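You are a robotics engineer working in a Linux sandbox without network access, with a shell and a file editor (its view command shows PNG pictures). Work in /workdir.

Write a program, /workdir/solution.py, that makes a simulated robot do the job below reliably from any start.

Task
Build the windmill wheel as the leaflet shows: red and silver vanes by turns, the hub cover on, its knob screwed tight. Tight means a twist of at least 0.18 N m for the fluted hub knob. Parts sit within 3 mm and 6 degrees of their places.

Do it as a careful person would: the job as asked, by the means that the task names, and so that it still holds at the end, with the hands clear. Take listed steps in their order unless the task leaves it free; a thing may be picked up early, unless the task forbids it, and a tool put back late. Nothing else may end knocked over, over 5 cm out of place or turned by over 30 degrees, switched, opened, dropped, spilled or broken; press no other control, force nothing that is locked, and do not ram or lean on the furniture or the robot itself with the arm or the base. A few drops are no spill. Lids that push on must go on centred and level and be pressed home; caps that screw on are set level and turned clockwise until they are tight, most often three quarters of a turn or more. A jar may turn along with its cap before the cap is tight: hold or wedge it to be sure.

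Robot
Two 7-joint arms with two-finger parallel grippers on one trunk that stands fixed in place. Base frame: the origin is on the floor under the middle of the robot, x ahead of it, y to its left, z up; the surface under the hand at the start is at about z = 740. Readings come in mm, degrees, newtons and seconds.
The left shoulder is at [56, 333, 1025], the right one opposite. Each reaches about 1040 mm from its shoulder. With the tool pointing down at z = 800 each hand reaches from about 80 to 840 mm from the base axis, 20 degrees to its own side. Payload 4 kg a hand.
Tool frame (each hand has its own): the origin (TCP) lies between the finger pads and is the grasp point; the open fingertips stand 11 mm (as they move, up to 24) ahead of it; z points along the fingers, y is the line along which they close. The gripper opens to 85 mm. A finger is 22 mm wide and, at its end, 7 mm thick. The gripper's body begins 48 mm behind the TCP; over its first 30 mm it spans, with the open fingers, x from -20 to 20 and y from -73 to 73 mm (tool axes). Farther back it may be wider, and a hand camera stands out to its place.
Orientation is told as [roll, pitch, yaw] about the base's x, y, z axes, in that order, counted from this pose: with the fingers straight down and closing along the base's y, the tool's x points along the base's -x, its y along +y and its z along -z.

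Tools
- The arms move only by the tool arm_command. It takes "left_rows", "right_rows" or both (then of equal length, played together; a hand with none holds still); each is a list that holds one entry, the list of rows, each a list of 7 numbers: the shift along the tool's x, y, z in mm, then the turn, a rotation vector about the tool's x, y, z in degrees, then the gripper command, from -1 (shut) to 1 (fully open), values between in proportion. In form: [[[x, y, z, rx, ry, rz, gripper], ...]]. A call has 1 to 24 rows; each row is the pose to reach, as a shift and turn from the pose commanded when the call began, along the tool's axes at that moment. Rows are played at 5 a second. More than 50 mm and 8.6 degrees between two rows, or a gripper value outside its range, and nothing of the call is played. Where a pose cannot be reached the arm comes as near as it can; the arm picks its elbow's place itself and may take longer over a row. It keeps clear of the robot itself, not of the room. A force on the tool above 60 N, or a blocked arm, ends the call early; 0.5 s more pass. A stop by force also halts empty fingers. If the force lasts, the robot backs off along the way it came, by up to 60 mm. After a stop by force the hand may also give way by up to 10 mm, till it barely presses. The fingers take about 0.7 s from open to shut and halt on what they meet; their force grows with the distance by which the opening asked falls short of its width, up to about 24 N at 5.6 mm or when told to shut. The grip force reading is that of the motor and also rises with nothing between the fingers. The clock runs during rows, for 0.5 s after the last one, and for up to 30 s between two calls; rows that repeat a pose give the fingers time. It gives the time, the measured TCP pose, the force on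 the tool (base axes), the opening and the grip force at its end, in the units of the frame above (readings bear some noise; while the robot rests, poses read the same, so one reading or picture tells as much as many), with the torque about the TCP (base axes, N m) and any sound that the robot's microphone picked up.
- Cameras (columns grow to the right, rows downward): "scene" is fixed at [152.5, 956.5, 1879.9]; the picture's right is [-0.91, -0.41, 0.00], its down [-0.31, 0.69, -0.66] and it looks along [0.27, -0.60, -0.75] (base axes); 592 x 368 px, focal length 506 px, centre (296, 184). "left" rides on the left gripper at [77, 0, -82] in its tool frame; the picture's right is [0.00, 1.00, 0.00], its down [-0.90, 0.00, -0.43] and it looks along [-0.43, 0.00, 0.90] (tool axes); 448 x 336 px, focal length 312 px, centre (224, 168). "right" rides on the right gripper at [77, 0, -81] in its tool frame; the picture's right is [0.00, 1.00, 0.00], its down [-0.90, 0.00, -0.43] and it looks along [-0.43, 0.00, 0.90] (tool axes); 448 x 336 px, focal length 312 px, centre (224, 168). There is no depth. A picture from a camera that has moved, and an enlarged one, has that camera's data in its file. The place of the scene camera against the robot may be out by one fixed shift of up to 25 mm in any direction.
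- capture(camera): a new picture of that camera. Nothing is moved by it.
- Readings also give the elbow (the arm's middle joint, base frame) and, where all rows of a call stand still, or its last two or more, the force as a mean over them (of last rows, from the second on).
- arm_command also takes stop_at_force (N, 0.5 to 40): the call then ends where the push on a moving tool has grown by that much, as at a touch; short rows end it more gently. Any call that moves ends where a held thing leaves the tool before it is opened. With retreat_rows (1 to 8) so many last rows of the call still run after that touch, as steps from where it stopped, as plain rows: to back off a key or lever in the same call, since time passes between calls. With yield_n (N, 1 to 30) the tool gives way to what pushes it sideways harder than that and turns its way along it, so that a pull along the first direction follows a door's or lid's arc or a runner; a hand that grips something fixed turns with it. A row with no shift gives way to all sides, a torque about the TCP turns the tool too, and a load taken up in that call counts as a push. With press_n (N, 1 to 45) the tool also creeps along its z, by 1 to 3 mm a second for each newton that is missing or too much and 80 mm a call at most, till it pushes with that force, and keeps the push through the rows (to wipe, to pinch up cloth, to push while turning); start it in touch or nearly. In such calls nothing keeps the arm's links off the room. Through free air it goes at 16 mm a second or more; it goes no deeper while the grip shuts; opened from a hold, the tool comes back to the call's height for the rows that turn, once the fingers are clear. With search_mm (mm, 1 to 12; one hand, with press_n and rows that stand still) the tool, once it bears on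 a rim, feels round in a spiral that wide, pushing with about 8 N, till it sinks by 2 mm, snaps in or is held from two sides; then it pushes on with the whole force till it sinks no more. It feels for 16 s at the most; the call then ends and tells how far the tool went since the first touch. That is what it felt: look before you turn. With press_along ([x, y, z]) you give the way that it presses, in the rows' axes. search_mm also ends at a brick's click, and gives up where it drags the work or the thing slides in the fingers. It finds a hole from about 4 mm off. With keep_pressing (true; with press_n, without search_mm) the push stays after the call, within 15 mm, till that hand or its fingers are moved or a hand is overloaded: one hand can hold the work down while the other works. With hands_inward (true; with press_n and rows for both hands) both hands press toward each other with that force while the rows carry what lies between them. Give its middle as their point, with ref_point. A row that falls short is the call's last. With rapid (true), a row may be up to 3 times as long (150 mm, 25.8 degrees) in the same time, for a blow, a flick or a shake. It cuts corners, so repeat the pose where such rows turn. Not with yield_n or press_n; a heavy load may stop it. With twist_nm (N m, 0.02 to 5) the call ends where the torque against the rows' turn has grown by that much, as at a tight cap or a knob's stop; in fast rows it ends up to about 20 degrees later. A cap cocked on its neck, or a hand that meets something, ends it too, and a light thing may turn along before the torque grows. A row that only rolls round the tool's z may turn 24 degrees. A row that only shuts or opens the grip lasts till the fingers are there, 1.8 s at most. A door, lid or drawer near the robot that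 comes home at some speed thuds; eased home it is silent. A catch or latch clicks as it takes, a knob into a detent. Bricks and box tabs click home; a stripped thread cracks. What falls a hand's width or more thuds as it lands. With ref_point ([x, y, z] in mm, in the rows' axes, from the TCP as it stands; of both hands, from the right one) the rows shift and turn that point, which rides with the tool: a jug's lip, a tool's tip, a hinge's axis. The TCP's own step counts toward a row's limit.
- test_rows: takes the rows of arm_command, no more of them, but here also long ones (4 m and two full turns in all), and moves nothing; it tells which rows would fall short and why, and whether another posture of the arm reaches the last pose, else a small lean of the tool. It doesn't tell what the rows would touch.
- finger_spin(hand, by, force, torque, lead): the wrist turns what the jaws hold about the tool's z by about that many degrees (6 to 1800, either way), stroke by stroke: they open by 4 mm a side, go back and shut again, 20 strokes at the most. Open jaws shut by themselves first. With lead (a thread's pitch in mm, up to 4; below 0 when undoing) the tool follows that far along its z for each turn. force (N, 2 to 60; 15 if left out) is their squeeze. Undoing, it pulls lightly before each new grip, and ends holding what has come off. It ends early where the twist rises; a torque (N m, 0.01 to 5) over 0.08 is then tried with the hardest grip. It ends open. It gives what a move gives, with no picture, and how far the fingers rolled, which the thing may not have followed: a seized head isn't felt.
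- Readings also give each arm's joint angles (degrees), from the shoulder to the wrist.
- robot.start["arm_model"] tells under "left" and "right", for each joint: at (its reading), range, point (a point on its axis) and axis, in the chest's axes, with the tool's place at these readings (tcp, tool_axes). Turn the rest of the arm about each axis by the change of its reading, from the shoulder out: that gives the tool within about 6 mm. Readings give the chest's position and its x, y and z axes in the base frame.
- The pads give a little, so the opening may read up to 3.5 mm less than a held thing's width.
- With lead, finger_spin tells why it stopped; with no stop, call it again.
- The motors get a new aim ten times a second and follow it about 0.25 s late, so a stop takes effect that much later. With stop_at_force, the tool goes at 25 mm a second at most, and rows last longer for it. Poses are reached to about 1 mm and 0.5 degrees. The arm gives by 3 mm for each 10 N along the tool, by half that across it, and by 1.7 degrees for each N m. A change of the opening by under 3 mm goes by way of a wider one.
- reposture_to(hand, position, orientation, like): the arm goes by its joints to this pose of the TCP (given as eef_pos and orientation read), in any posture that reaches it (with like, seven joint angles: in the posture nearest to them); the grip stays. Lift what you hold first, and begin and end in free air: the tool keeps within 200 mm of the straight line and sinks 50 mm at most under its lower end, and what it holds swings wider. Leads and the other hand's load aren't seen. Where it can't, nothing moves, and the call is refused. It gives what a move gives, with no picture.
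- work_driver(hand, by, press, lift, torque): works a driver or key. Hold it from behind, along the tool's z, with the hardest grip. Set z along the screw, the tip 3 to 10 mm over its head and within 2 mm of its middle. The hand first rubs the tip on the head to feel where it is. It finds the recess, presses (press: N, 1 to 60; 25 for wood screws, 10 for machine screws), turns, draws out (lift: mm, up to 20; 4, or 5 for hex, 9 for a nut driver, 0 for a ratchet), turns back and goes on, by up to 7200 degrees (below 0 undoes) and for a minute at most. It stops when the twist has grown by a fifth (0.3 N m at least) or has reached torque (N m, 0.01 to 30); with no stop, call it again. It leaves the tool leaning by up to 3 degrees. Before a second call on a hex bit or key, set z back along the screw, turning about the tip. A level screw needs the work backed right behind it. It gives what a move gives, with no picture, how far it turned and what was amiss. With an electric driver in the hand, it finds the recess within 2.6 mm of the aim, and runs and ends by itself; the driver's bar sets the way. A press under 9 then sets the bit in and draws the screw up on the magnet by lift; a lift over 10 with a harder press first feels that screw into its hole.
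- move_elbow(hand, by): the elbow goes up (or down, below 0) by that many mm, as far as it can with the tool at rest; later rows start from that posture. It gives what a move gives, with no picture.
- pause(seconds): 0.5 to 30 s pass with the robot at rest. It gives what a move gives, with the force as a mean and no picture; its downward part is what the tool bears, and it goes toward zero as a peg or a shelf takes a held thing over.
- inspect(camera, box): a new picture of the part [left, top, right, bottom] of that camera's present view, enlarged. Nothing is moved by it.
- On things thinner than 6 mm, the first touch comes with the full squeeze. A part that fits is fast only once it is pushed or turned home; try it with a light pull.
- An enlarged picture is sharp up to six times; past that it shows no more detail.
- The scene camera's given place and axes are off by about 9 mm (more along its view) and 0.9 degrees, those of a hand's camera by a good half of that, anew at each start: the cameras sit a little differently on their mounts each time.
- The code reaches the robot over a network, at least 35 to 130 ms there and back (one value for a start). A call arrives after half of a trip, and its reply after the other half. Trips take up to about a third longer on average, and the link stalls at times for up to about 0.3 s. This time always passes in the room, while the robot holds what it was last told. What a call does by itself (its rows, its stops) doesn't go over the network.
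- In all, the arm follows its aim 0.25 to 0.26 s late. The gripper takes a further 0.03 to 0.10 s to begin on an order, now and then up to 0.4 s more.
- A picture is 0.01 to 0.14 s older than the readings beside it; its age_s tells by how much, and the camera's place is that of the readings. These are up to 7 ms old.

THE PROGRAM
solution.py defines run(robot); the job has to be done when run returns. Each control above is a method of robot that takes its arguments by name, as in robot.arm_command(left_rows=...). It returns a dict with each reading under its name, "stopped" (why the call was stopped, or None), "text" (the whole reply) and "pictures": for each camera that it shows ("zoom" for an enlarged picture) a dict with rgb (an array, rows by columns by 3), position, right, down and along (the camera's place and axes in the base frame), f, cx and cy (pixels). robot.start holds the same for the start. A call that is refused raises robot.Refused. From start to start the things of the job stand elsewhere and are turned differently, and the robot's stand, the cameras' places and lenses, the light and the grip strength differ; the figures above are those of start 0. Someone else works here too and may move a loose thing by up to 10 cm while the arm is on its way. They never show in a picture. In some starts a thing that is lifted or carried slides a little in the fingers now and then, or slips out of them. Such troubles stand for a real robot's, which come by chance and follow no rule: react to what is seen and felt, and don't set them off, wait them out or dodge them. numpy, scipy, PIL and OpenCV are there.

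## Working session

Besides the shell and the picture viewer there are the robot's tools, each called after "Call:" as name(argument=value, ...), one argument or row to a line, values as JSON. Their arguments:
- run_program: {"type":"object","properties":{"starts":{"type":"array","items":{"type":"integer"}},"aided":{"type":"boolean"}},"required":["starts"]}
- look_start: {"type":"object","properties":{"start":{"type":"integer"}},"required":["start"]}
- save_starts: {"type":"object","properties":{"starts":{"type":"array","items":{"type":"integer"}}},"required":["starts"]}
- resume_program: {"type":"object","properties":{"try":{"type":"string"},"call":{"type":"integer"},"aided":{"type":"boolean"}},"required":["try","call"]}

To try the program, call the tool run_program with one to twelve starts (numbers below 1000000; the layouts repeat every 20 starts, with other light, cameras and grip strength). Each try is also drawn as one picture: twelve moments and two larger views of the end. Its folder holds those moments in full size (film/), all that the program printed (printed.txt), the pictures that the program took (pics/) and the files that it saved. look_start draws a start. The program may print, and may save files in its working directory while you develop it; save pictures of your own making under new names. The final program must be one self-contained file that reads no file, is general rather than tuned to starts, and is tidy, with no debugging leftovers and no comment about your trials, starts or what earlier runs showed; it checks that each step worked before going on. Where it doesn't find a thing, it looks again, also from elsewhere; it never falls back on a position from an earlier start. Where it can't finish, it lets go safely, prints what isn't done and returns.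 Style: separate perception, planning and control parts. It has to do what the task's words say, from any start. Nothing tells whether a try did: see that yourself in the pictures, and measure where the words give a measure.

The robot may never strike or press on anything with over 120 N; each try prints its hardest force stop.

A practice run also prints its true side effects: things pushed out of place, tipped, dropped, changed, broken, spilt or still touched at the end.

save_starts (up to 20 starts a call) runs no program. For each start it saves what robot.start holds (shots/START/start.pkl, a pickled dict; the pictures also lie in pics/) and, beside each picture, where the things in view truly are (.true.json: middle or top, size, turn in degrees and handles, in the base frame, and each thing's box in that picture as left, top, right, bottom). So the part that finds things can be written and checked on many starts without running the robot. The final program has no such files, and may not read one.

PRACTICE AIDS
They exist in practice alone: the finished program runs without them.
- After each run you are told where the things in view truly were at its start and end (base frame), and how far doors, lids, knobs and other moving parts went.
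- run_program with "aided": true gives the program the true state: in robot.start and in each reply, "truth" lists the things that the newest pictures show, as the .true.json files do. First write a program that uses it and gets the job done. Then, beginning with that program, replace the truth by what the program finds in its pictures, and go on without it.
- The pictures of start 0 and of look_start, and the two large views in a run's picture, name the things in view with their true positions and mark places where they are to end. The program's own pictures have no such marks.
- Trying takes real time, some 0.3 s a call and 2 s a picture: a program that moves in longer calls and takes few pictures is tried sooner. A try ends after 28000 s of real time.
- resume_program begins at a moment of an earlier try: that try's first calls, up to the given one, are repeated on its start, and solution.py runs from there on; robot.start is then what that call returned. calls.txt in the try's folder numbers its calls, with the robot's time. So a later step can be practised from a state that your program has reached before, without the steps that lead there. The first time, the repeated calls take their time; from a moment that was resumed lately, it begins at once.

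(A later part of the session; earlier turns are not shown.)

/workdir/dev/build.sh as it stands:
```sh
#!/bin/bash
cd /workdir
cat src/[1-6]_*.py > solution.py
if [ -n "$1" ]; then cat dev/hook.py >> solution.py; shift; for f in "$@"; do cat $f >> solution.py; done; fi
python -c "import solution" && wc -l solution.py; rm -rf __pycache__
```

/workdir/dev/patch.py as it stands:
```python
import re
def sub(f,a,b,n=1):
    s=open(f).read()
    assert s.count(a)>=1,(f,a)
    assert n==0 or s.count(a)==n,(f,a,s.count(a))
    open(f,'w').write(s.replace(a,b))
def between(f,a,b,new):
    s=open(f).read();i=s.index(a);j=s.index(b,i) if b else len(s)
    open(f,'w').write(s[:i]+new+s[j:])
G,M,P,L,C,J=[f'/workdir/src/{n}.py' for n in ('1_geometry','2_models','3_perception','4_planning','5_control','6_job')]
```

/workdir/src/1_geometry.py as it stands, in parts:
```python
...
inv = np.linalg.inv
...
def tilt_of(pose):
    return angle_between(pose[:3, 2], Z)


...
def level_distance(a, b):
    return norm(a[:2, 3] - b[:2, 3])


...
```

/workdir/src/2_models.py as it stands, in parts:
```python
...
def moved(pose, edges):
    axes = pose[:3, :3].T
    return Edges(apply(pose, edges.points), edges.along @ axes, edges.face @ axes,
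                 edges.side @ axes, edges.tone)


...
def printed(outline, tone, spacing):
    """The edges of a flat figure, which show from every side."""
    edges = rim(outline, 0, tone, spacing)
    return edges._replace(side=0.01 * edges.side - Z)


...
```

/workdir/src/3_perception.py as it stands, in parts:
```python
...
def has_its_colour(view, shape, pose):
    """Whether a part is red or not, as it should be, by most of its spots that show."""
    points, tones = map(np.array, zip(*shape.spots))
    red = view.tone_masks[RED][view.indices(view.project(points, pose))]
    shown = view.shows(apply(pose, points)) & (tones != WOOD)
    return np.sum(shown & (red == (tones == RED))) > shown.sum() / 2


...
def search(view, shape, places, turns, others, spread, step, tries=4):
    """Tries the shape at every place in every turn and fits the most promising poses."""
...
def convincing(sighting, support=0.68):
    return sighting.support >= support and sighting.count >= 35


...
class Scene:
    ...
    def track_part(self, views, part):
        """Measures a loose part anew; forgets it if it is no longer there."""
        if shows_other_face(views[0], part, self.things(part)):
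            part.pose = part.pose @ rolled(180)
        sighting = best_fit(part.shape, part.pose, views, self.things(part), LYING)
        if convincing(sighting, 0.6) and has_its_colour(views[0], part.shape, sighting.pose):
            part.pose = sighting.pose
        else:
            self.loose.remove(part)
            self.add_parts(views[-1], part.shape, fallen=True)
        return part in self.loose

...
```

```bash
cd /workdir && grep -H "FIT track_part" runs/0[12][0-9]_*/printed.txt | awk '{split($4,a,"/"); if (a[1]>0.3 && a[1]<0.66) print}' | sed -E 's#runs/##; s#/printed.txt: +FIT track_part##; s/ +/ /g' | cut -c1-140 | awk '{k=$1 $3 $4; if (c[k]++<4) print}'; cat dev/t_fits.py | head -30; cat dev/t_false.py | head -30
```

```text
011_start0 0.64/91 hub cover [ 580.8 -299.8 747.3] yaw -2.3 tilt 0.1 ERR [0.8 0.2 2.3] dyaw 0.0 true tilt 0
011_start0 0.35/91 hub cover [ 581. -300.9 748.7] yaw -0.3 tilt 0.2 ERR [ 1. -0.9 3.7] dyaw 0.0 true tilt 0
011_start12 0.61/64 knob [754.8 131.4 744.4] yaw -43.8 tilt 4.0 ERR [-1.8 0.1 0.4] dyaw 0.0 true tilt 0
011_start2 0.58/67 knob [687.8 229.2 746. ] yaw -0.9 tilt 10.7 ERR [ 0.1 -0.7 1.8] dyaw 0.0 true tilt 0
011_start2 0.57/67 knob [687.9 229.3 746.2] yaw -1.9 tilt 9.5 ERR [ 0.1 -0.9 2. ] dyaw 0.0 true tilt 0
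011_start2 0.55/66 knob [688. 229.5 746.7] yaw -2.6 tilt 8.7 ERR [ 0.1 -0.9 2.5] dyaw 0.0 true tilt 0
011_start2 0.58/66 knob [688.6 230.1 746.8] yaw -7.4 tilt 8.6 ERR [ 0.4 -0.5 2.7] dyaw 0.0 true tilt 0
011_start2 0.56/65 knob [688.8 230.4 747.1] yaw -9.3 tilt 7.9 ERR [ 0.6 -0.4 3. ] dyaw 0.0 true tilt 0
011_start2 0.59/66 knob [688. 229.7 746.3] yaw -5.0 tilt 9.1 ERR [ 0.1 -0.6 2.2] dyaw 0.0 true tilt 0
011_start2 0.58/65 knob [688.4 230.3 746.9] yaw -9.6 tilt 6.9 ERR [ 0.4 -0.6 2.8] dyaw 0.0 true tilt 0
011_start2 0.57/66 knob [688.1 229.6 746.7] yaw -3.6 tilt 8.6 ERR [ 0.2 -0.9 2.6] dyaw 0.0 true tilt 0
011_start2 0.58/67 knob [689.1 230. 747.1] yaw -4.9 tilt 9.5 ERR [ 0.7 -0.6 2.9] dyaw 0.0 true tilt 0
011_start2 0.55/65 knob [687.8 229.7 746.8] yaw 0.0 tilt 8.2 ERR [ 0.2 -0.7 2.7] dyaw 0.0 true tilt 0
013_start5 0.60/79 hub cover [ 744.4 -362.8 745.2] yaw -10.7 tilt 0.2 ERR [0.4 0.2 1.2] dyaw 0.0 true tilt 0
013_start5 0.61/81 hub cover [ 744.5 -362.7 744.9] yaw -5.1 tilt 0.1 ERR [0.5 0.3 0.9] dyaw 0.0 true tilt 0
016_start1 0.62/80 hub cover [ 616.2 -237.6 745.6] yaw -5.8 tilt 0.1 ERR [0.2 0.4 1.6] dyaw 0.0 true tilt 0
016_start3 0.62/80 hub cover [ 690. -422.2 746. ] yaw -1.6 tilt 0.2 ERR [ 0. -0.2 2. ] dyaw 0.0 true tilt 0
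016_start3 0.57/48 knob [678.2 161.7 741.9] yaw -2.9 tilt 0.8 ERR [-1. -0.2 -2.1] dyaw 0.1 true tilt 0
016_start3 0.59/48 knob [678. 161.9 742.5] yaw -2.9 tilt 0.1 ERR [-1. -0.1 -1.5] dyaw 0.1 true tilt 0
016_start3 0.61/48 knob [678.2 162.1 742.4] yaw -2.9 tilt 1.0 ERR [-0.8 -0.1 -1.6] dyaw 0.1 true tilt 0
016_start7 0.55/80 hub cover [ 664.7 -224.5 746. ] yaw 11.6 tilt 0.4 ERR [ 0.7 -0.5 2. ] dyaw 0.0 true tilt 0
016_start8 0.63/78 silver vane [ 356.3 -487.3 741.6] yaw 34.5 tilt 6.1 ERR [-1.9 -0.1 0.7] dyaw 0.5 true tilt 6
019_start33 0.57/83 red vane [ 671.1 -167.1 778.3] yaw -53.8 tilt 9.8 ERR [ 11.3 -25.7 30.4] dyaw -0.8 true tilt 0
019_start38 0.64/77 hub cover [ 627. -259.1 746.4] yaw -2.8 tilt 0.6 ERR [-0.1 -0.2 2.4] dyaw 0.0 true tilt 0
022_start35 0.37/113 silver vane [ 476.2 -111. 758.6] yaw 15.5 tilt 18.6 ERR [-0.4 -0.6 20.5] dyaw -0.5 true tilt 30
022_start35 0.53/107 red vane [530.4 91.9 778.6] yaw -134.8 tilt 33.5 ERR [-1.3 -7.9 7.2] dyaw -0.8 true tilt 31
022_start43 0.64/74 silver vane [614.8 304.8 746.1] yaw 1.0 tilt 34.5 ERR [-0.2 -2.5 -3.1] dyaw -1.0 true tilt 145
022_start43 0.61/68 silver vane [659.5 -47.7 745.8] yaw 95.6 tilt 10.1 ERR [-0.7 -0.2 -5.6] dyaw -0.4 true tilt 171
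022_start46 0.65/113 silver vane [722.8 123.6 739.8] yaw 121.5 tilt 17.1 ERR [ 0.6 0.7 -4.9] dyaw -0.5 true tilt 164
024_start102 0.35/120 red vane [529.9 -95.7 738.8] yaw -33.5 tilt 10.7
024_start102 0.34/119 red vane [534.5 -88.2 739.4] yaw -29.1 tilt 24.9
024_start102 0.34/119 red vane [534.9 -87.9 739.5] yaw -29.6 tilt 27.7
024_start102 0.33/119 red vane [534.2 -88.2 740.4] yaw -28.5 tilt 26.5
024_start111 0.58/76 hub cover [ 816.1 -366.7 745.9] yaw -10.9 tilt 0.2
024_start111 0.63/78 hub cover [ 815.7 -366.9 745.9] yaw -7.6 tilt 0.3
024_start115 0.62/84 silver vane [ 484.9 -412.5 740.8] yaw 86.7 tilt 4.9
024_start117 0.49/81 hub cover [ 700.2 -309.3 746.6] yaw -1.4 tilt 0.3
027_start1102 0.60/53 knob [687.7 232.4 745.6] yaw -19.8 tilt 5.9
027_start1311 0.65/77 red vane [ 663.2 -108.2 758.9] yaw -102.3 tilt 7.0
027_start1311 0.43/77 hub cover [ 815.7 -367.3 745.8] yaw -14.9 tilt 0.1
027_start508 0.55/51 knob [731.2 226.1 739.4] yaw 12.9 tilt 0.8
028_start35 0.63/84 hub cover [597.9 -51.2 760.5] yaw -5.9 tilt 19.5 ERR [-0. 0.6 0.9] dyaw 0.0 true tilt 19
028_start43 0.41/122 red vane [ 640.8 -318.9 756.8] yaw -7.5 tilt 49.2 ERR [ 1.1 1.2 -2.9] dyaw -2.5 true tilt 0
028_start46 0.36/31 silver vane [587.5 -46.5 730.2] yaw -88.1 tilt 49.4 ERR [ -6. -8.3 -15. ] dyaw -0.1 true tilt 0
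028_start51 0.64/107 red vane [ 611.9 -270. 752.6] yaw -8.4 tilt 90.7 ERR [-0.7 1.8 -1.9] dyaw 0.6 true tilt 90
028_start51 0.36/81 red vane [ 608.5 -295.3 753.1] yaw -11.2 tilt 87.1 ERR [-0.9 -1.5 0.6] dyaw -2.2 true tilt 90
028_start51 0.49/107 red vane [ 608. -294.9 751.9] yaw -9.9 tilt 88.2 ERR [-0.6 -0.2 -4. ] dyaw -0.9 true tilt 90
028_start51 0.47/108 red vane [ 608.2 -294.5 752.7] yaw -12.2 tilt 86.4 ERR [-0.8 -1.6 -0.6] dyaw -3.2 true tilt 90
028_start52 0.65/77 hub cover [ 744.5 -443.8 745. ] yaw 1.1 tilt 0.2 ERR [-0.5 -0.8 1. ] dyaw 0.0 true tilt 0
028_start52 0.58/48 knob [742.6 88.6 745.8] yaw -2.1 tilt 4.0 ERR [ 1.5 -3.4 -1.2] dyaw -3.1 true tilt 83
028_start52 0.57/48 knob [743.8 88.5 746.3] yaw -1.3 tilt 1.3 ERR [ 1.8 -3.3 -0.7] dyaw -2.3 true tilt 83
028_start52 0.56/48 knob [742.7 87. 744.9] yaw -3.5 tilt 8.6 ERR [ 1.4 -3.4 -2.2] dyaw -4.5 true tilt 83
028_start52 0.55/48 knob [740.3 87.3 744.9] yaw -6.8 tilt 7.2 ERR [-0.6 -3.7 -2.1] dyaw -7.8 true tilt 83
028_start52 0.59/48 knob [740.9 87.4 745.3] yaw -3.8 tilt 5.6 ERR [-0.4 -3.7 -1.8] dyaw -4.8 true tilt 83
028_start52 0.58/48 knob [743.2 88. 744.4] yaw -2.5 tilt 6.4 ERR [ 1.7 -2.8 -2.7] dyaw -3.5 true tilt 83
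028_start52 0.59/48 knob [743.4 87.8 746.4] yaw -2.4 tilt 4.1 ERR [ 1.8 -3.5 -0.6] dyaw -3.4 true tilt 83
028_start52 0.54/48 knob [742. 87.4 744.5] yaw -2.6 tilt 6.1 ERR [ 0.1 -3.3 -2.6] dyaw -3.6 true tilt 83
028_start52 0.54/48 knob [741.9 87.3 743.6] yaw -2.1 tilt 5.5 ERR [ 0.1 -3.6 -3.4] dyaw -3.1 true tilt 83
028_start69 0.56/118 silver vane [559.7 242.5 761.9] yaw 89.5 tilt 8.7 ERR [-0.6 1.3 14.1] dyaw -0.5 true tilt 19
exec(open('/workdir/dev/common.py').read())
from multiprocessing import Pool
def job(r):
    out=[]
    for n in range(nviews(r)):
        d=rec(r,n);w=d['where']
        if not any(k in w for k in('reach_for<','line_up','look_at_load')): continue
        v,sc=load(r,n);T=[t for t in true_things(v.truth) if t.shape in VANES]
        if not T: continue
        if v.load:
            if v.load.shape not in VANES: continue
            if shows_other_face(v,v.carried[0],[]): v.load.pose=v.load.pose@rolled(180)
            s=best_fit(v.load.shape,d['tool']@PINCH,[v],[],IN_FINGERS,inv(PINCH)@v.load.pose);kind='load'
        else:
            p=min(sc.loose,key=lambda p:distance(p.pose,d['tool']))
            if p.shape not in VANES: continue
            v0,_=load(r,n-1)
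            if shows_other_face(v0,p,[]): p.pose=p.pose@rolled(180)
            s=best_fit(p.shape,p.pose,[v0,v],sc.things(p),LYING);kind='lying'
        m=apply(s.pose,CENTRE[s.shape]);t=min(T,key=lambda t:norm(apply(t.pose,CENTRE[s.shape])-m))
        out.append((kind,t.tilt>90,s.support,norm(apply(t.pose,CENTRE[s.shape])-m),abs(tilt_of(s.pose)-t.tilt),r,n))
    return out
rs=[f"{int(os.path.basename(p)[:3])}.{p.split('start')[1]}" for p in sorted(glob.glob('/workdir/runs/0[12]*')) if int(os.path.basename(p)[:3]) in (19,22,23)]
with Pool(2) as P_: R=sum(P_.map(job,rs),[])
for kind in('load','lying'):
  for f in (False,True):
    A=[x for x in R if x[:2]==(kind,f)];a=np.array([x[2:5] for x in A])
    print(kind,f,len(A),'sup',np.percentile(a[:,0],[0,5,50]),'err',np.percentile(a[:,1],[50,95,100]),'tilt',np.percentile(a[:,2],[50,95,100]),[x[5:] for x in sorted(A,key=lambda x:-x[3])[:3]])
exec(open('/workdir/dev/common.py').read())
from multiprocessing import Pool
def work(r):
    out=[]
    for n in range(nviews(r)):
        d=rec(r,n)
        if not ('overhead_views' in d['where']) or 'set_up' in d['where'] or 'find_frame' in d['where'] or 'leaflet' in d['where']: continue
        v,sc=load(r,n)
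        sc.take_in(v)
        sc.is_missing=lambda s: True
        for sh in PARTS:
            k=len(sc.loose);t=time.time();sc.add_parts(v,sh,ANY_HEIGHT);t=time.time()-t
            for p in sc.loose[k:]:
                T=[q for q in true_things(v.truth)];q=min(T,key=lambda q:distance(q.pose,p.pose))
                out.append(f'{r}:{n} {sh.name} {txt(p.pose)} nearest {q.shape.name} {distance(q.pose,p.pose):.0f} t{t:.1f}')
            del sc.loose[k:]
    return out
with Pool(4) as p:
    for o in p.map(work,sys.argv[1:]): print(*o,sep='\n',end='\n' if o else '')
```

```bash
cd /workdir && cat > dev/margins.py <<'E'
import re,glob,sys,collections,numpy as np
D=collections.defaultdict(list)
for r in sys.argv[1:]:
  for f in glob.glob(f'/workdir/runs/{r}_*/printed.txt'):
    tag=f.split('/')[-2].replace('_start','.');where='';L=open(f).read().split('\n');pair=0
    for i,l in enumerate(L):
        if m:=re.search(r'view (\d+) \w+ (.*)',l): n,where=m[1],m[2];pair=0
        if m:=re.search(r'FIT (\S+) ([\d.]+)/(\d+) (\w+)',l):
            k=m[1]
            if k=='<genexpr>':
                pair+=1
                if pair%2==0: continue
                k='seated'
            D[k,m[4]].append((float(m[2]),int(m[3]),tag+':'+n))
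        if m:=re.search(r'WHEEL (\w+) .*\(([\d.]+), (\d+)\)',l): D['wheel',where.split('<')[0]].append((float(m[2]),int(m[3]),tag+':'+n))
        if m:=re.search(r'find_(\w+) ([\d.]+)/(\d+)',l): D['find',m[1]].append((float(m[2]),int(m[3]),tag+':'+n))
        if m:=re.search(r'SEEN ([\d.]+)/(\d+) (\w+)',l): D['seen',m[3]].append((float(m[1]),int(m[2]),tag+':'+n))
for k,v in sorted(D.items()):
    a=np.array([x[:2] for x in v]);print(k,len(v),np.percentile(a[:,0],[5,25,50]).round(2),'mincount',a[:,1].min(),[f'{x[0]}@{x[2]}' for x in sorted(v)[:4]])
E
python dev/margins.py 024 025 027
```

```text
('find', 'leaflet') 69 [0.48 0.61 0.65] mincount 36.0 ['0.43@027.1001:0', '0.43@024.112:0', '0.45@027.1212:0', '0.48@025.111:1']
('find', 'wheel') 234 [0.84 0.86 0.88] mincount 302.0 ['0.82@027.714:3', '0.82@024.109:3', '0.82@024.113:7', '0.83@024.112:3']
('measure_load', 'hub') 25 [0.84 0.87 0.91] mincount 54.0 ['0.8@024.113:66', '0.84@024.117:52', '0.86@027.610:48', '0.86@027.508:52']
('measure_load', 'knob') 23 [0.73 0.76 0.87] mincount 33.0 ['0.68@027.508:59', '0.73@027.919:55', '0.74@027.1102:67', '0.74@027.306:52']
('measure_load', 'red') 98 [0.7  0.77 0.8 ] mincount 54.0 ['0.63@024.117:44', '0.67@027.204:38', '0.68@024.101:41', '0.69@027.407:33']
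('measure_load', 'silver') 107 [0.7  0.76 0.79] mincount 52.0 ['0.65@024.117:28', '0.67@024.112:30', '0.69@024.100:23', '0.69@027.407:15']
('seated', 'hub') 45 [0.94 0.96 0.98] mincount 72.0 ['0.92@024.113:67', '0.94@024.115:49', '0.94@027.407:51', '0.95@024.117:54']
('seated', 'knob') 66 [0.88 0.92 0.95] mincount 48.0 ['0.85@027.1102:73', '0.86@027.407:59', '0.87@025.102:57', '0.88@024.113:75']
('seated', 'red') 304 [0.83 0.86 0.88] mincount 44.0 ['0.8@024.115:45', '0.81@027.1102:60', '0.81@024.100:53', '0.81@024.105:45']
('seated', 'silver') 314 [0.74 0.8  0.84] mincount 58.0 ['0.67@027.1102:60', '0.68@027.1212:23', '0.69@024.100:45', '0.69@024.100:49']
('seen', 'hub') 33 [0.81 0.84 0.87] mincount 78.0 ['0.8@027.508:9', '0.81@027.1311:54', '0.81@024.113:10', '0.81@027.407:9']
('seen', 'knob') 34 [0.72 0.88 0.92] mincount 36.0 ['0.68@027.508:56', '0.72@027.508:56', '0.72@024.115:11', '0.77@024.100:10']
('seen', 'red') 163 [0.74 0.82 0.87] mincount 37.0 ['0.68@024.112:32', '0.68@024.102:31', '0.69@024.102:41', '0.7@024.102:33']
('seen', 'silver') 218 [0.7  0.74 0.8 ] mincount 39.0 ['0.68@027.1102:29', '0.68@027.1212:24', '0.68@027.1102:31', '0.68@027.1102:31']
('track_part', 'hub') 60 [0.58 0.82 0.88] mincount 76.0 ['0.01@024.113:61', '0.43@027.1311:54', '0.49@024.117:48', '0.58@024.111:48']
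('track_part', 'knob') 54 [0.64 0.82 0.91] mincount 48.0 ['0.03@024.105:52', '0.55@027.508:55', '0.6@027.1102:66', '0.66@024.103:51']
('track_part', 'red') 209 [0.69 0.87 0.89] mincount 75.0 ['0.0@027.508:44', '0.33@024.102:38', '0.33@024.102:40', '0.33@024.102:48']
('track_part', 'silver') 235 [0.73 0.81 0.85] mincount 73.0 ['0.01@027.407:18', '0.06@027.919:22', '0.17@027.1102:20', '0.62@024.115:14']
('wheel', 'look_at_load') 253 [0.76 0.82 0.85] mincount 46.0 ['0.7@027.714:43', '0.71@027.1102:58', '0.71@024.109:43', '0.71@027.816:43']
('wheel', 'screw_knob') 22 [0.69 0.77 0.85] mincount 94.0 ['0.37@025.111:58', '0.69@027.714:57', '0.7@024.109:57', '0.74@027.816:57']
('wheel', 'view_from') 336 [0.69 0.75 0.8 ] mincount 78.0 ['0.62@027.714:44', '0.63@024.113:58', '0.64@024.109:44', '0.64@027.919:47']
('wheel', 'wheel_now') 66 [0.76 0.82 0.85] mincount 93.0 ['0.71@027.816:55', '0.73@027.816:56', '0.75@027.816:54', '0.76@027.714:55']
```

```bash
cd /workdir && python - <<'E'
exec(open('/workdir/dev/patch.py').read())
sub(P,'''        """Measures a loose part anew; forgets it if it is no longer there."""
''','''        """Measures a loose part anew; forgets it if it is no longer there.

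        The hand's shadow dims the outline, so less of it will do for a part that has not moved.
        """
''')
sub(P,'''        if convincing(sighting, 0.6) and has_its_colour(views[0], part.shape, sighting.pose):
''','''        unmoved = (level_distance(sighting.pose, part.pose) < 5
                   and tilt_of(inv(part.pose) @ sighting.pose) < 12)
        if (convincing(sighting, 0.4 if unmoved else 0.6)
                and has_its_colour(views[0], part.shape, sighting.pose)):
''')
E
grep -H -A4 -E "DROP (knob|hub)" runs/02[238]_*/printed.txt | grep -E "DROP|LANDED" | sed -E 's#runs/##; s#/printed.txt.##; s/ +/ /g; s/\.0//g' | paste - - | awk '{$1=$1};1' | sed -E 's/ [0-9]+_start[0-9]+ LANDED//' | cut -c1-130; grep -h "left the tool" runs/0*/printed.txt | grep -oE "^\[[0-9]+\] [0-9]+s [lr] \S+ n[0-9]+ \[[^]]*\]|stopped in row [0-9]+" | paste - - | sed -E 's/ +/ /g' | cut -d' ' -f3- | head -30; grep -n "left the\|thud" runs/029_start2007/calls.txt | head -5
```

```text
022_start33 DROP hub cover 10 10 [ 630.6 -110.4 845.7] [(41, (635, -110, 782), 0)]
022_start33 DROP knob 4 9 [672.1 -38.7 849.9] [(116, (730, 30, 752), 0)]
023_start46 DROP hub cover 5 8 [596.1 5. 843.8] [(118, (628, -101, 782), 8)]
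023_start46 DROP knob 3 5 [598.7 2.1 851.3] [(107, (628, 81, 758), 0)]
028_start35 DROP hub cover 6 10 [562.1 45.6 851.7] [(124, (599, -55, 769), 19)]
028_start35 DROP knob 0 9 [668.5 218.9 846.3] [(117, (722, 298, 756), 0)]
028_start52 DROP knob 1 9 [736.5 31.7 851.1] [(90, (742, 92, 759), 83)]
028_start69 DROP hub cover 2 8 [ 694.8 -148. 862.2] [(135, (725, -251, 760), 6)]
028_start69 DROP knob 6 7 [661.6 -36.9 848.9] [(56, (667, 5, 789), 0)]
l travel<send<insert n10 [568.2 182. 852. ]	stopped in row 6
r travel<park<send n16 [ 419.6 -462.6 951.5]	stopped in row 15
r move<rise<take n7 [ 601.4 -360.4 843.5]	stopped in row 7
r travel<send<line_up n16 [ 535.9 -135.5 880.5]	stopped in row 12
r travel<park<send n16 [ 425.7 -445.7 946.1]	stopped in row 15
r move n5 [ 735.1 -320.7 800.6]	stopped in row 5
row 5	[43] 92s r move<rise<take n7 [ 567.9 -465.5 848.1]
row 7	[41] 84s r move<rise<take n8 [ 483.5 -325.1 858.9]
row 8	[116] 248s l move<rise<take n8 [423.6 592.9 854.3]
row 8	[122] 268s r travel<send<line_up n8 [606.8 -28.2 862.1]
row 8	[236] 454s l travel<park<send n18 [677.5 -48.4 838.2]
row 3	stopped in row 3
l move<rise<take n9 [632. 383.3 868. ]	stopped in row 9
l move<rise<take n8 [570.2 519.9 839.7]	stopped in row 7
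r travel<send<line_up n20 [ 679.2 -117. 859.6]	stopped in row 20
r _f<move<rise n8 [476.4 131.2 839. ]	stopped in row 7
r _f<move<rise n8 [455.8 90.2 852.6]	stopped in row 8
r _f<move<rise n8 [551.1 182.6 849.7]	stopped in row 8
```

```bash
cd /workdir && dev/build.sh dev
```

```text
2065 solution.py
```

Call:
run_program(
  starts=[2008,2010,2011,2012,2013,2014,2015,2016,2017,2018,2019],
)

```text
start 2008: the program ran to its end; ended at 709 s after 322 calls; force stops 0; side effects: none; picture: runs/030_start2008/film.png
truly, at the start (base frame, mm): windmill wheel frame middle [512.0, -32.0, 771.0], turned 1.0 degrees; silver windmill vane middle [475.0, 417.0, 756.0], turned -103.0 degrees; red windmill vane middle [461.0, 177.0, 756.0], turned 118.0 degrees; silver windmill vane middle [477.0, 290.0, 756.0], turned 2.0 degrees; red windmill vane middle [467.0, -254.0, 756.0], turned 170.0 degrees; silver windmill vane middle [609.0, 447.0, 754.0], turned 2.0 degrees; red windmill vane middle [624.0, 294.0, 756.0], turned 2.0 degrees; silver windmill vane middle [393.0, -462.0, 756.0], turned 34.0 degrees; red windmill vane middle [467.0, -345.0, 756.0], turned -6.0 degrees; windmill hub cover middle [599.0, -316.0, 754.0], turned -6.0 degrees; fluted hub knob middle [730.0, 227.0, 752.0], turned 103.0 degrees; windmill vane tray middle [556.0, 292.0, 747.0], turned -88.0 degrees; windmill parts tray middle [544.0, -353.0, 747.0], turned -96.0 degrees; windmill leaflet middle [869.0, -137.0, 873.0], turned -78.0 degrees
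truly, at the end (base frame, mm): windmill wheel frame middle [509.0, -30.0, 771.0], turned -1.0 degrees; silver windmill vane middle [509.0, -119.0, 760.0], turned -90.0 degrees; red windmill vane middle [572.0, -93.0, 760.0], turned -45.0 degrees; silver windmill vane middle [599.0, -30.0, 760.0], turned 0.0 degrees; red windmill vane middle [573.0, 33.0, 760.0], turned 45.0 degrees; silver windmill vane middle [420.0, -28.0, 760.0], turned 179.0 degrees; red windmill vane middle [445.0, -92.0, 760.0], turned -136.0 degrees; silver windmill vane middle [510.0, 60.0, 760.0], turned 89.0 degrees; red windmill vane middle [447.0, 35.0, 760.0], turned 134.0 degrees; windmill hub cover middle [509.0, -29.0, 782.0], turned 4.0 degrees; fluted hub knob middle [509.0, -30.0, 804.0], turned 11.0 degrees; windmill parts tray middle [544.0, -353.0, 747.0], turned -96.0 degrees; windmill vane tray middle [556.0, 292.0, 747.0], turned -88.0 degrees; tin lantern roof middle [673.0, 791.0, 753.0], turned 0.0 degrees
                                                                                                                                                                                                                                                                                                                                                                                                                                                                                                                                                                                                                                                                                                                                                                                                                                                                                                                                                                                                                                                                                                                                                                                                                                                                                                                                                                                                                                   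                                                                                                                                                                                                                                                                                                                                                                                                                                                                                                                                                                                                                                                                                                                                                                                                                                                                                                                                                                                                                                                                                                                                                
cpu 75 views 60

start 2010: the program ran to its end; ended at 690 s after 326 calls; force stops 0; side effects: none; picture: runs/030_start2010/film.png
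truly, at the start (base frame, mm): windmill wheel frame middle [535.0, -43.0, 771.0], turned -91.0 degrees; silver windmill vane middle [449.0, 365.0, 756.0], turned -61.0 degrees; red windmill vane middle [477.0, 167.0, 756.0], turned 5.0 degrees; silver windmill vane middle [469.0, 251.0, 756.0], turned 5.0 degrees; red windmill vane middle [466.0, -255.0, 756.0], turned -1.0 degrees; silver windmill vane middle [587.0, 396.0, 756.0], turned -72.0 degrees; red windmill vane middle [616.0, 264.0, 756.0], turned 5.0 degrees; silver windmill vane middle [559.0, -453.0, 756.0], turned 70.0 degrees; red windmill vane middle [465.0, -338.0, 756.0], turned -1.0 degrees; windmill hub cover middle [597.0, -307.0, 754.0], turned 0.0 degrees; fluted hub knob middle [665.0, 185.0, 756.0], turned -34.0 degrees; windmill parts tray middle [543.0, -339.0, 747.0], turned -91.0 degrees; windmill vane tray middle [547.0, 258.0, 747.0], turned -85.0 degrees
truly, at the end (base frame, mm): windmill wheel frame middle [537.0, -52.0, 771.0], turned -91.0 degrees; silver windmill vane middle [535.0, -141.0, 760.0], turned -92.0 degrees; red windmill vane middle [472.0, -114.0, 760.0], turned -136.0 degrees; silver windmill vane middle [447.0, -50.0, 760.0], turned 179.0 degrees; red windmill vane middle [601.0, 11.0, 760.0], turned 44.0 degrees; silver windmill vane middle [627.0, -53.0, 760.0], turned -1.0 degrees; red windmill vane middle [599.0, -116.0, 760.0], turned -46.0 degrees; silver windmill vane middle [538.0, 38.0, 760.0], turned 90.0 degrees; red windmill vane middle [475.0, 13.0, 760.0], turned 134.0 degrees; windmill hub cover middle [537.0, -51.0, 782.0], turned 21.0 degrees; fluted hub knob middle [537.0, -52.0, 804.0], turned -79.0 degrees; windmill parts tray middle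 [543.0, -339.0, 747.0], turned -91.0 degrees; windmill vane tray middle [547.0, 258.0, 747.0], turned -85.0 degrees
                                                                                                                                                                                                                                                                                                                                                                                                                                                                                                                                                                                                                                                                                                                                                                                                                                                                                                                                                                                                                                                                                                                                                                                                                                                                                                                                                                                                                                                                                                                                                                                                                                                                                                                                                                                                                                                                                                                                                                                                                                                                                                                                                                                                                                                                                                                                                                           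                                                                                                                                                                                                        
cpu 49 views 62

start 2011: the program ran to its end; ended at 749 s after 346 calls; force stops 0; side effects: none; picture: runs/030_start2011/film.png
truly, at the start (base frame, mm): windmill wheel frame middle [715.0, -80.0, 771.0], turned -90.0 degrees; silver windmill vane middle [694.0, 383.0, 756.0], turned 75.0 degrees; red windmill vane middle [600.0, 177.0, 756.0], turned -5.0 degrees; silver windmill vane middle [607.0, 260.0, 756.0], turned -5.0 degrees; red windmill vane middle [666.0, -285.0, 756.0], turned 1.0 degrees; silver windmill vane middle [795.0, 378.0, 755.0], turned 91.0 degrees; red windmill vane middle [748.0, 224.0, 756.0], turned 1.0 degrees; silver windmill vane middle [741.0, -503.0, 756.0], turned 76.0 degrees; red windmill vane middle [667.0, -368.0, 756.0], turned 1.0 degrees; windmill hub cover middle [815.0, -367.0, 754.0], turned 1.0 degrees; fluted hub knob middle [874.0, 26.0, 752.0], turned -15.0 degrees; windmill vane tray middle [685.0, 254.0, 747.0], turned -95.0 degrees; windmill parts tray middle [745.0, -367.0, 747.0], turned -89.0 degrees
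truly, at the end (base frame, mm): windmill wheel frame middle [709.0, -89.0, 771.0], turned -93.0 degrees; silver windmill vane middle [798.0, -94.0, 760.0], turned -3.0 degrees; red windmill vane middle [775.0, -29.0, 760.0], turned 42.0 degrees; silver windmill vane middle [713.0, 1.0, 760.0], turned 87.0 degrees; red windmill vane middle [649.0, -22.0, 760.0], turned 132.0 degrees; silver windmill vane middle [619.0, -84.0, 760.0], turned 177.0 degrees; red windmill vane middle [768.0, -156.0, 760.0], turned -49.0 degrees; silver windmill vane middle [703.0, -178.0, 760.0], turned -93.0 degrees; red windmill vane middle [641.0, -148.0, 760.0], turned -139.0 degrees; windmill hub cover middle [709.0, -89.0, 782.0], turned 20.0 degrees; fluted hub knob middle [709.0, -89.0, 804.0], turned -37.0 degrees; windmill parts tray middle [745.0, -367.0, 747.0], turned -89.0 degrees; windmill vane tray middle [685.0, 254.0, 747.0], turned -95.0 degrees
                                                                                                                                                                                                                                                                                                                                                                                                                                                                                                                                                                                                                                                                                                                                                                                                                                                                                                                                                                                                                                                                                                                                                                                                                                                                                                                                                                                                                                                                                               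                                                                                                                                                                                                                                                                                                                                                                                                                                                                                                                                                                                                                                                                                                                                                                                                                                                                                                                                                                                                                                                                                    
cpu 58 views 66

start 2012: the program ran to its end; ended at 730 s after 337 calls; force stops 0; side effects: none; picture: runs/030_start2012/film.png
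truly, at the start (base frame, mm): windmill wheel frame middle [720.0, -82.0, 771.0], turned -93.0 degrees; silver windmill vane middle [601.0, 404.0, 752.0], turned 144.0 degrees; red windmill vane middle [617.0, 138.0, 756.0], turned -6.0 degrees; silver windmill vane middle [606.0, 256.0, 756.0], turned 97.0 degrees; red windmill vane middle [535.0, -247.0, 752.0], turned 84.0 degrees; silver windmill vane middle [780.0, 289.0, 756.0], turned -6.0 degrees; red windmill vane middle [771.0, 206.0, 756.0], turned -6.0 degrees; silver windmill vane middle [610.0, -470.0, 756.0], turned -7.0 degrees; red windmill vane middle [620.0, -387.0, 756.0], turned -7.0 degrees; windmill hub cover middle [745.0, -443.0, 754.0], turned -6.0 degrees; fluted hub knob middle [757.0, 132.0, 756.0], turned -76.0 degrees; windmill vane tray middle [703.0, 213.0, 747.0], turned -96.0 degrees; windmill parts tray middle [697.0, -396.0, 747.0], turned -97.0 degrees
truly, at the end (base frame, mm): windmill wheel frame middle [717.0, -88.0, 771.0], turned -94.0 degrees; silver windmill vane middle [628.0, -80.0, 760.0], turned 175.0 degrees; red windmill vane middle [785.0, -29.0, 760.0], turned 40.0 degrees; silver windmill vane middle [724.0, 2.0, 760.0], turned 86.0 degrees; red windmill vane middle [659.0, -20.0, 760.0], turned 130.0 degrees; silver windmill vane middle [807.0, -95.0, 760.0], turned -4.0 degrees; red windmill vane middle [776.0, -156.0, 760.0], turned -49.0 degrees; silver windmill vane middle [710.0, -177.0, 760.0], turned -95.0 degrees; red windmill vane middle [649.0, -146.0, 760.0], turned -139.0 degrees; windmill hub cover middle [717.0, -87.0, 782.0], turned 19.0 degrees; fluted hub knob middle [717.0, -88.0, 804.0], turned -127.0 degrees; windmill parts tray middle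 [697.0, -396.0, 747.0], turned -97.0 degrees
                                                                                                                                                                                                                                                                                                                                                                                                                                                                                                                                                                                                                                                                                                                                                                                                                                                                                                                                                                                                                                                                                                                                                                                                                                                                                                                                                                                                                                                                                                                                                                                                                                                                                                                                                                                                                                                                                                                                                                                                                                                                                                                                                                                                                                                                                                                                                                                                                                                  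                                                                                                                                 
cpu 44 views 63

start 2013: the program ran to its end; ended at 707 s after 356 calls; force stops 0; side effects: none; picture: runs/030_start2013/film.png
truly, at the start (base frame, mm): windmill wheel frame middle [637.0, -107.0, 771.0], turned 172.0 degrees; silver windmill vane middle [694.0, 406.0, 754.0], turned 84.0 degrees; red windmill vane middle [639.0, 177.0, 756.0], turned -78.0 degrees; silver windmill vane middle [579.0, 310.0, 756.0], turned 65.0 degrees; red windmill vane middle [629.0, -355.0, 756.0], turned -5.0 degrees; silver windmill vane middle [794.0, 425.0, 754.0], turned 89.0 degrees; red windmill vane middle [768.0, 256.0, 756.0], turned 9.0 degrees; silver windmill vane middle [657.0, -595.0, 755.0], turned -109.0 degrees; red windmill vane middle [604.0, -453.0, 756.0], turned -19.0 degrees; windmill hub cover middle [770.0, -451.0, 754.0], turned -5.0 degrees; fluted hub knob middle [834.0, 187.0, 756.0], turned -57.0 degrees; windmill parts tray middle [700.0, -445.0, 747.0], turned -95.0 degrees; windmill vane tray middle [700.0, 245.0, 747.0], turned -81.0 degrees
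truly, at the end (base frame, mm): windmill wheel frame middle [632.0, -107.0, 771.0], turned 170.0 degrees; silver windmill vane middle [543.0, -92.0, 760.0], turned 171.0 degrees; red windmill vane middle [558.0, -159.0, 760.0], turned -145.0 degrees; silver windmill vane middle [647.0, -19.0, 760.0], turned 80.0 degrees; red windmill vane middle [705.0, -55.0, 760.0], turned 36.0 degrees; silver windmill vane middle [720.0, -123.0, 760.0], turned -10.0 degrees; red windmill vane middle [683.0, -180.0, 760.0], turned -55.0 degrees; silver windmill vane middle [616.0, -196.0, 760.0], turned -100.0 degrees; red windmill vane middle [580.0, -34.0, 760.0], turned 125.0 degrees; windmill hub cover middle [632.0, -108.0, 782.0], turned 11.0 degrees; fluted hub knob middle [632.0, -107.0, 804.0], turned -134.0 degrees; windmill parts tray middle [700.0, -445.0, 747.0], turned -95.0 degrees
                                                                                                                                                                                                                                                                                                                                                                                                                                                                                                                                                                                                                                                                                                                                                                                                                                                                                                                                                                                                                                                                                                                                                                                                                                                                                                                                                                                                                                                                                                                                                             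                                                                                                                                                                                                                                                                                                                                                                                                                                                                                                                                                                                                                                                                                                                                                                                                                                                                                                                                                                                                                      
cpu 53 views 70

start 2014: the program ran to its end; ended at 698 s after 321 calls; force stops 0; side effects: none; picture: runs/030_start2014/film.png
truly, at the start (base frame, mm): windmill wheel frame middle [586.0, -19.0, 771.0], turned 16.0 degrees; silver windmill vane middle [449.0, 489.0, 754.0], turned 107.0 degrees; red windmill vane middle [467.0, 251.0, 756.0], turned 0.0 degrees; silver windmill vane middle [467.0, 335.0, 756.0], turned 0.0 degrees; red windmill vane middle [543.0, -256.0, 756.0], turned 175.0 degrees; silver windmill vane middle [597.0, 448.0, 756.0], turned 0.0 degrees; red windmill vane middle [614.0, 335.0, 756.0], turned 0.0 degrees; silver windmill vane middle [484.0, -496.0, 754.0], turned -98.0 degrees; red windmill vane middle [492.0, -333.0, 756.0], turned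 -5.0 degrees; windmill hub cover middle [636.0, -393.0, 754.0], turned 101.0 degrees; fluted hub knob middle [566.0, 247.0, 756.0], turned 161.0 degrees; windmill vane tray middle [545.0, 335.0, 747.0], turned -90.0 degrees; windmill parts tray middle [570.0, -340.0, 747.0], turned -95.0 degrees
truly, at the end (base frame, mm): windmill wheel frame middle [583.0, -21.0, 771.0], turned 15.0 degrees; silver windmill vane middle [606.0, -108.0, 760.0], turned -75.0 degrees; red windmill vane middle [538.0, -98.0, 760.0], turned -120.0 degrees; silver windmill vane middle [496.0, -43.0, 760.0], turned -166.0 degrees; red windmill vane middle [506.0, 25.0, 760.0], turned 150.0 degrees; silver windmill vane middle [670.0, 2.0, 760.0], turned 15.0 degrees; red windmill vane middle [661.0, -66.0, 760.0], turned -31.0 degrees; silver windmill vane middle [561.0, 66.0, 760.0], turned 105.0 degrees; red windmill vane middle [629.0, 57.0, 760.0], turned 59.0 degrees; windmill hub cover middle [583.0, -21.0, 782.0], turned 146.0 degrees; fluted hub knob middle [583.0, -21.0, 804.0], turned 116.0 degrees; windmill vane tray middle [545.0, 335.0, 747.0], turned -90.0 degrees; windmill parts tray middle [570.0, -340.0, 747.0], turned -95.0 degrees
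                                                                                                                                                                                                                                                                                                                                                                                                                                                                                                                                                                                                                                                                                                                                                                                                                                                                                                                                                                                                                                                                                                                                                                                                                                                                                                                                                                                                                                                                                                                                                                                                                                                                                                                                                                                                                                                                                                                                                                                                                                                                                                                                                                                                                                                                                                                                                                                                                                                                                                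                                                                                   
cpu 44 views 59

start 2015: the program ran to its end; ended at 691 s after 323 calls; force stops 0; side effects: none; picture: runs/030_start2015/film.png
truly, at the start (base frame, mm): windmill wheel frame middle [554.0, 83.0, 771.0], turned -179.0 degrees; silver windmill vane middle [480.0, 492.0, 757.0], turned -176.0 degrees; red windmill vane middle [553.0, 273.0, 756.0], turned 16.0 degrees; silver windmill vane middle [518.0, 376.0, 756.0], turned 2.0 degrees; red windmill vane middle [495.0, -131.0, 756.0], turned -66.0 degrees; silver windmill vane middle [698.0, 586.0, 752.0], turned 151.0 degrees; red windmill vane middle [665.0, 382.0, 756.0], turned 2.0 degrees; silver windmill vane middle [487.0, -369.0, 756.0], turned 86.0 degrees; red windmill vane middle [513.0, -246.0, 756.0], turned 1.0 degrees; windmill hub cover middle [677.0, -263.0, 754.0], turned -5.0 degrees; fluted hub knob middle [729.0, 290.0, 756.0], turned -122.0 degrees; windmill vane tray middle [596.0, 379.0, 747.0], turned -88.0 degrees; windmill parts tray middle [592.0, -245.0, 747.0], turned -89.0 degrees
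truly, at the end (base frame, mm): windmill wheel frame middle [549.0, 77.0, 771.0], turned 179.0 degrees; silver windmill vane middle [548.0, -12.0, 760.0], turned -90.0 degrees; red windmill vane middle [612.0, 14.0, 760.0], turned -45.0 degrees; silver windmill vane middle [459.0, 79.0, 760.0], turned 179.0 degrees; red windmill vane middle [612.0, 141.0, 760.0], turned 45.0 degrees; silver windmill vane middle [638.0, 77.0, 760.0], turned 0.0 degrees; red windmill vane middle [484.0, 15.0, 760.0], turned -136.0 degrees; silver windmill vane middle [549.0, 167.0, 760.0], turned 90.0 degrees; red windmill vane middle [485.0, 141.0, 760.0], turned 135.0 degrees; windmill hub cover middle [548.0, 78.0, 782.0], turned 26.0 degrees; fluted hub knob middle [549.0, 77.0, 804.0], turned 140.0 degrees; windmill vane tray middle [596.0, 379.0, 747.0], turned -88.0 degrees; windmill parts tray middle [592.0, -245.0, 747.0], turned -89.0 degrees
                                                                                                                                                                                                                                                                                                                                                                                                                                                                                                                                                                                                                                                                                                                                                                                                                                                                                                                                                                                                                                                                                                                                                                                                                                                                                                                                                                                                                                                                                                        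                                                                                                                                                                                                                                                                                                                                                                                                                                                                                                                                                                                                                                                                                                                                                                                                                                                                                                                                                                                                                                                                           
cpu 46 views 59

start 2016: the program ran to its end; ended at 724 s after 322 calls; force stops 0; side effects: none; picture: runs/030_start2016/film.png
truly, at the start (base frame, mm): windmill wheel frame middle [566.0, 43.0, 771.0], turned -173.0 degrees; silver windmill vane middle [536.0, 455.0, 756.0], turned -3.0 degrees; red windmill vane middle [526.0, 288.0, 756.0], turned -3.0 degrees; silver windmill vane middle [531.0, 372.0, 756.0], turned -3.0 degrees; red windmill vane middle [510.0, -173.0, 756.0], turned -2.0 degrees; silver windmill vane middle [682.0, 446.0, 756.0], turned -3.0 degrees; red windmill vane middle [676.0, 329.0, 756.0], turned -32.0 degrees; silver windmill vane middle [506.0, -340.0, 756.0], turned -2.0 degrees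; red windmill vane middle [508.0, -256.0, 756.0], turned -2.0 degrees; windmill hub cover middle [661.0, -227.0, 754.0], turned 11.0 degrees; fluted hub knob middle [748.0, 116.0, 752.0], turned 76.0 degrees; windmill parts tray middle [586.0, -259.0, 747.0], turned -92.0 degrees; windmill vane tray middle [609.0, 367.0, 747.0], turned -93.0 degrees
truly, at the end (base frame, mm): windmill wheel frame middle [565.0, 35.0, 771.0], turned -175.0 degrees; silver windmill vane middle [573.0, -55.0, 760.0], turned -85.0 degrees; red windmill vane middle [634.0, -23.0, 760.0], turned -40.0 degrees; silver windmill vane middle [476.0, 26.0, 760.0], turned -175.0 degrees; red windmill vane middle [496.0, 92.0, 760.0], turned 140.0 degrees; silver windmill vane middle [655.0, 42.0, 760.0], turned 5.0 degrees; red windmill vane middle [508.0, -35.0, 760.0], turned -129.0 degrees; silver windmill vane middle [557.0, 124.0, 760.0], turned 95.0 degrees; red windmill vane middle [623.0, 103.0, 760.0], turned 50.0 degrees; windmill hub cover middle [566.0, 34.0, 782.0], turned 27.0 degrees; fluted hub knob middle [565.0, 35.0, 804.0], turned 13.0 degrees; windmill vane tray middle [609.0, 367.0, 747.0], turned -93.0 degrees; windmill parts tray middle [586.0, -259.0, 747.0], turned -92.0 degrees
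                                                                                                                                                                                                                                                                                                                                                                                                                                                                                                                                                                                                                                                                                                                                                                                                                                                                                                                                                                                                                                                                                                                                                                                                                                                                                                                                                                                                                                                                                                                                                                                                                                                                                                                                                                                                                                                                                                                                                                                                                                                                                                                                                                                                                                                                                                                                                                                                                                                                                                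                                                                                   
cpu 71 views 60

start 2017: the program ran to its end; ended at 730 s after 320 calls; force stops 0; side effects: none; picture: runs/030_start2017/film.png
truly, at the start (base frame, mm): windmill wheel frame middle [620.0, -22.0, 771.0], turned -91.0 degrees; silver windmill vane middle [517.0, 419.0, 756.0], turned 0.0 degrees; red windmill vane middle [608.0, 183.0, 754.0], turned -179.0 degrees; silver windmill vane middle [517.0, 335.0, 756.0], turned 0.0 degrees; red windmill vane middle [563.0, -239.0, 756.0], turned -18.0 degrees; silver windmill vane middle [664.0, 419.0, 756.0], turned 0.0 degrees; red windmill vane middle [664.0, 335.0, 756.0], turned 0.0 degrees; silver windmill vane middle [512.0, -398.0, 756.0], turned -18.0 degrees; red windmill vane middle [537.0, -318.0, 756.0], turned -18.0 degrees; windmill hub cover middle [700.0, -309.0, 754.0], turned 177.0 degrees; fluted hub knob middle [708.0, 151.0, 752.0], turned 32.0 degrees; windmill vane tray middle [595.0, 335.0, 747.0], turned -90.0 degrees; windmill parts tray middle [612.0, -342.0, 747.0], turned -108.0 degrees
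truly, at the end (base frame, mm): windmill wheel frame middle [614.0, -23.0, 771.0], turned -93.0 degrees; silver windmill vane middle [524.0, -17.0, 760.0], turned 176.0 degrees; red windmill vane middle [547.0, -82.0, 760.0], turned -138.0 degrees; silver windmill vane middle [619.0, 67.0, 760.0], turned 86.0 degrees; red windmill vane middle [554.0, 45.0, 760.0], turned 131.0 degrees; silver windmill vane middle [609.0, -112.0, 760.0], turned -93.0 degrees; red windmill vane middle [681.0, 37.0, 760.0], turned 42.0 degrees; silver windmill vane middle [703.0, -27.0, 760.0], turned -2.0 degrees; red windmill vane middle [673.0, -90.0, 760.0], turned -49.0 degrees; windmill hub cover middle [614.0, -23.0, 782.0], turned -172.0 degrees; fluted hub knob middle [614.0, -23.0, 804.0], turned -35.0 degrees; windmill vane tray middle [595.0, 336.0, 747.0], turned -90.0 degrees; windmill parts tray middle [612.0, -342.0, 747.0], turned -108.0 degrees
                                                                                                                                                                                                                                                                                                                                                                                                                                                                                                                                                                                                                                                                                                                                                                                                                                                                                                                                                                                                                                                                                                                                                                                                                                                                                                                                                                                                                                                                                               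                                                                                                                                                                                                                                                                                                                                                                                                                                                                                                                                                                                                                                                                                                                                                                                                                                                                                                                                                                                                                                                                                    
cpu 77 views 60

start 2018: the program ran to its end; ended at 720 s after 333 calls; force stops 0; side effects: none; picture: runs/030_start2018/film.png
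truly, at the start (base frame, mm): windmill wheel frame middle [520.0, 125.0, 771.0], turned -97.0 degrees; silver windmill vane middle [489.0, 501.0, 756.0], turned 4.0 degrees; red windmill vane middle [500.0, 334.0, 756.0], turned 4.0 degrees; silver windmill vane middle [495.0, 417.0, 756.0], turned 4.0 degrees; red windmill vane middle [531.0, -92.0, 755.0], turned 60.0 degrees; silver windmill vane middle [636.0, 510.0, 756.0], turned 4.0 degrees; red windmill vane middle [641.0, 427.0, 756.0], turned 4.0 degrees; red windmill vane middle [472.0, -249.0, 756.0], turned 3.0 degrees; windmill hub cover middle [627.0, -259.0, 754.0], turned 78.0 degrees; fluted hub knob middle [703.0, 354.0, 756.0], turned -109.0 degrees; windmill parts tray middle [550.0, -245.0, 747.0], turned -87.0 degrees; windmill vane tray middle [573.0, 422.0, 747.0], turned -86.0 degrees; windmill leaflet middle [898.0, 49.0, 873.0], turned -80.0 degrees
truly, at the end (base frame, mm): windmill wheel frame middle [517.0, 125.0, 771.0], turned -97.0 degrees; silver windmill vane middle [529.0, 214.0, 760.0], turned 83.0 degrees; red windmill vane middle [589.0, 179.0, 760.0], turned 37.0 degrees; silver windmill vane middle [607.0, 113.0, 760.0], turned -7.0 degrees; red windmill vane middle [462.0, 196.0, 760.0], turned 128.0 degrees; silver windmill vane middle [507.0, 36.0, 760.0], turned -97.0 degrees; red windmill vane middle [446.0, 70.0, 760.0], turned -142.0 degrees; silver windmill vane middle [428.0, 136.0, 760.0], turned 173.0 degrees; red windmill vane middle [572.0, 53.0, 760.0], turned -52.0 degrees; windmill hub cover middle [518.0, 124.0, 782.0], turned 101.0 degrees; fluted hub knob middle [517.0, 125.0, 804.0], turned -131.0 degrees; windmill vane tray middle [573.0, 422.0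, 747.0], turned -86.0 degrees; windmill parts tray middle [550.0, -245.0, 747.0], turned -87.0 degrees
                                                                                                                                                                                                                                                                                                                                                                                                                                                                                                                                                                                                                                                                                                                                                                                                                                                                                                                                                                                                                                                                                                                                                                                                                                                                                                                                                                                                                                                                                                                                                                                                                                                                                                                                                                                                                                                                                                                                                                                                                                                                                                                                                                                                                                                                                                                                                                                        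                                                                                                                                                                                           
cpu 47 views 62

start 2019: the program ran to its end; ended at 689 s after 324 calls; force stops 0; side effects: none; picture: runs/030_start2019/film.png
truly, at the start (base frame, mm): windmill wheel frame middle [473.0, 137.0, 771.0], turned -93.0 degrees; silver windmill vane middle [458.0, 564.0, 756.0], turned -4.0 degrees; red windmill vane middle [440.0, 385.0, 756.0], turned 0.0 degrees; silver windmill vane middle [451.0, 480.0, 756.0], turned -4.0 degrees; red windmill vane middle [377.0, -85.0, 756.0], turned 96.0 degrees; silver windmill vane middle [654.0, 623.0, 754.0], turned 103.0 degrees; red windmill vane middle [598.0, 469.0, 756.0], turned -4.0 degrees; silver windmill vane middle [359.0, -317.0, 756.0], turned 84.0 degrees; red windmill vane middle [402.0, -205.0, 756.0], turned 3.0 degrees; windmill hub cover middle [538.0, -169.0, 754.0], turned 96.0 degrees; fluted hub knob middle [621.0, 398.0, 756.0], turned -71.0 degrees; windmill vane tray middle [529.0, 474.0, 747.0], turned -94.0 degrees; windmill parts tray middle [480.0, -200.0, 747.0], turned -87.0 degrees
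truly, at the end (base frame, mm): windmill wheel frame middle [467.0, 140.0, 771.0], turned -97.0 degrees; silver windmill vane middle [556.0, 129.0, 760.0], turned -7.0 degrees; red windmill vane middle [397.0, 83.0, 760.0], turned -141.0 degrees; silver windmill vane middle [478.0, 229.0, 760.0], turned 83.0 degrees; red windmill vane middle [411.0, 210.0, 760.0], turned 128.0 degrees; silver windmill vane middle [457.0, 50.0, 760.0], turned -96.0 degrees; red windmill vane middle [523.0, 69.0, 760.0], turned -52.0 degrees; silver windmill vane middle [378.0, 150.0, 760.0], turned 174.0 degrees; red windmill vane middle [538.0, 195.0, 760.0], turned 38.0 degrees; windmill hub cover middle [467.0, 140.0, 782.0], turned 117.0 degrees; fluted hub knob middle [467.0, 139.0, 804.0], turned -131.0 degrees; windmill vane tray middle [529.0, 474.0, 747.0], turned -94.0 degrees; windmill parts tray middle [480.0, -200.0, 747.0], turned -87.0 degrees
                                                                                                                                                                                                                                                                                                                                                                                                                                                                                                                                                                                                                                                                                                                                                                                                                                                                                                                                                                                                                                                                                                                                                                                                                                                                                                                                                                                                                                                                                                 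                                                                                                                                                                                                                                                                                                                                                                                                                                                                                                                                                                                                                                                                                                                                                                                                                                                                                                                                                                                                                                                                                  
cpu 42 views 59
```

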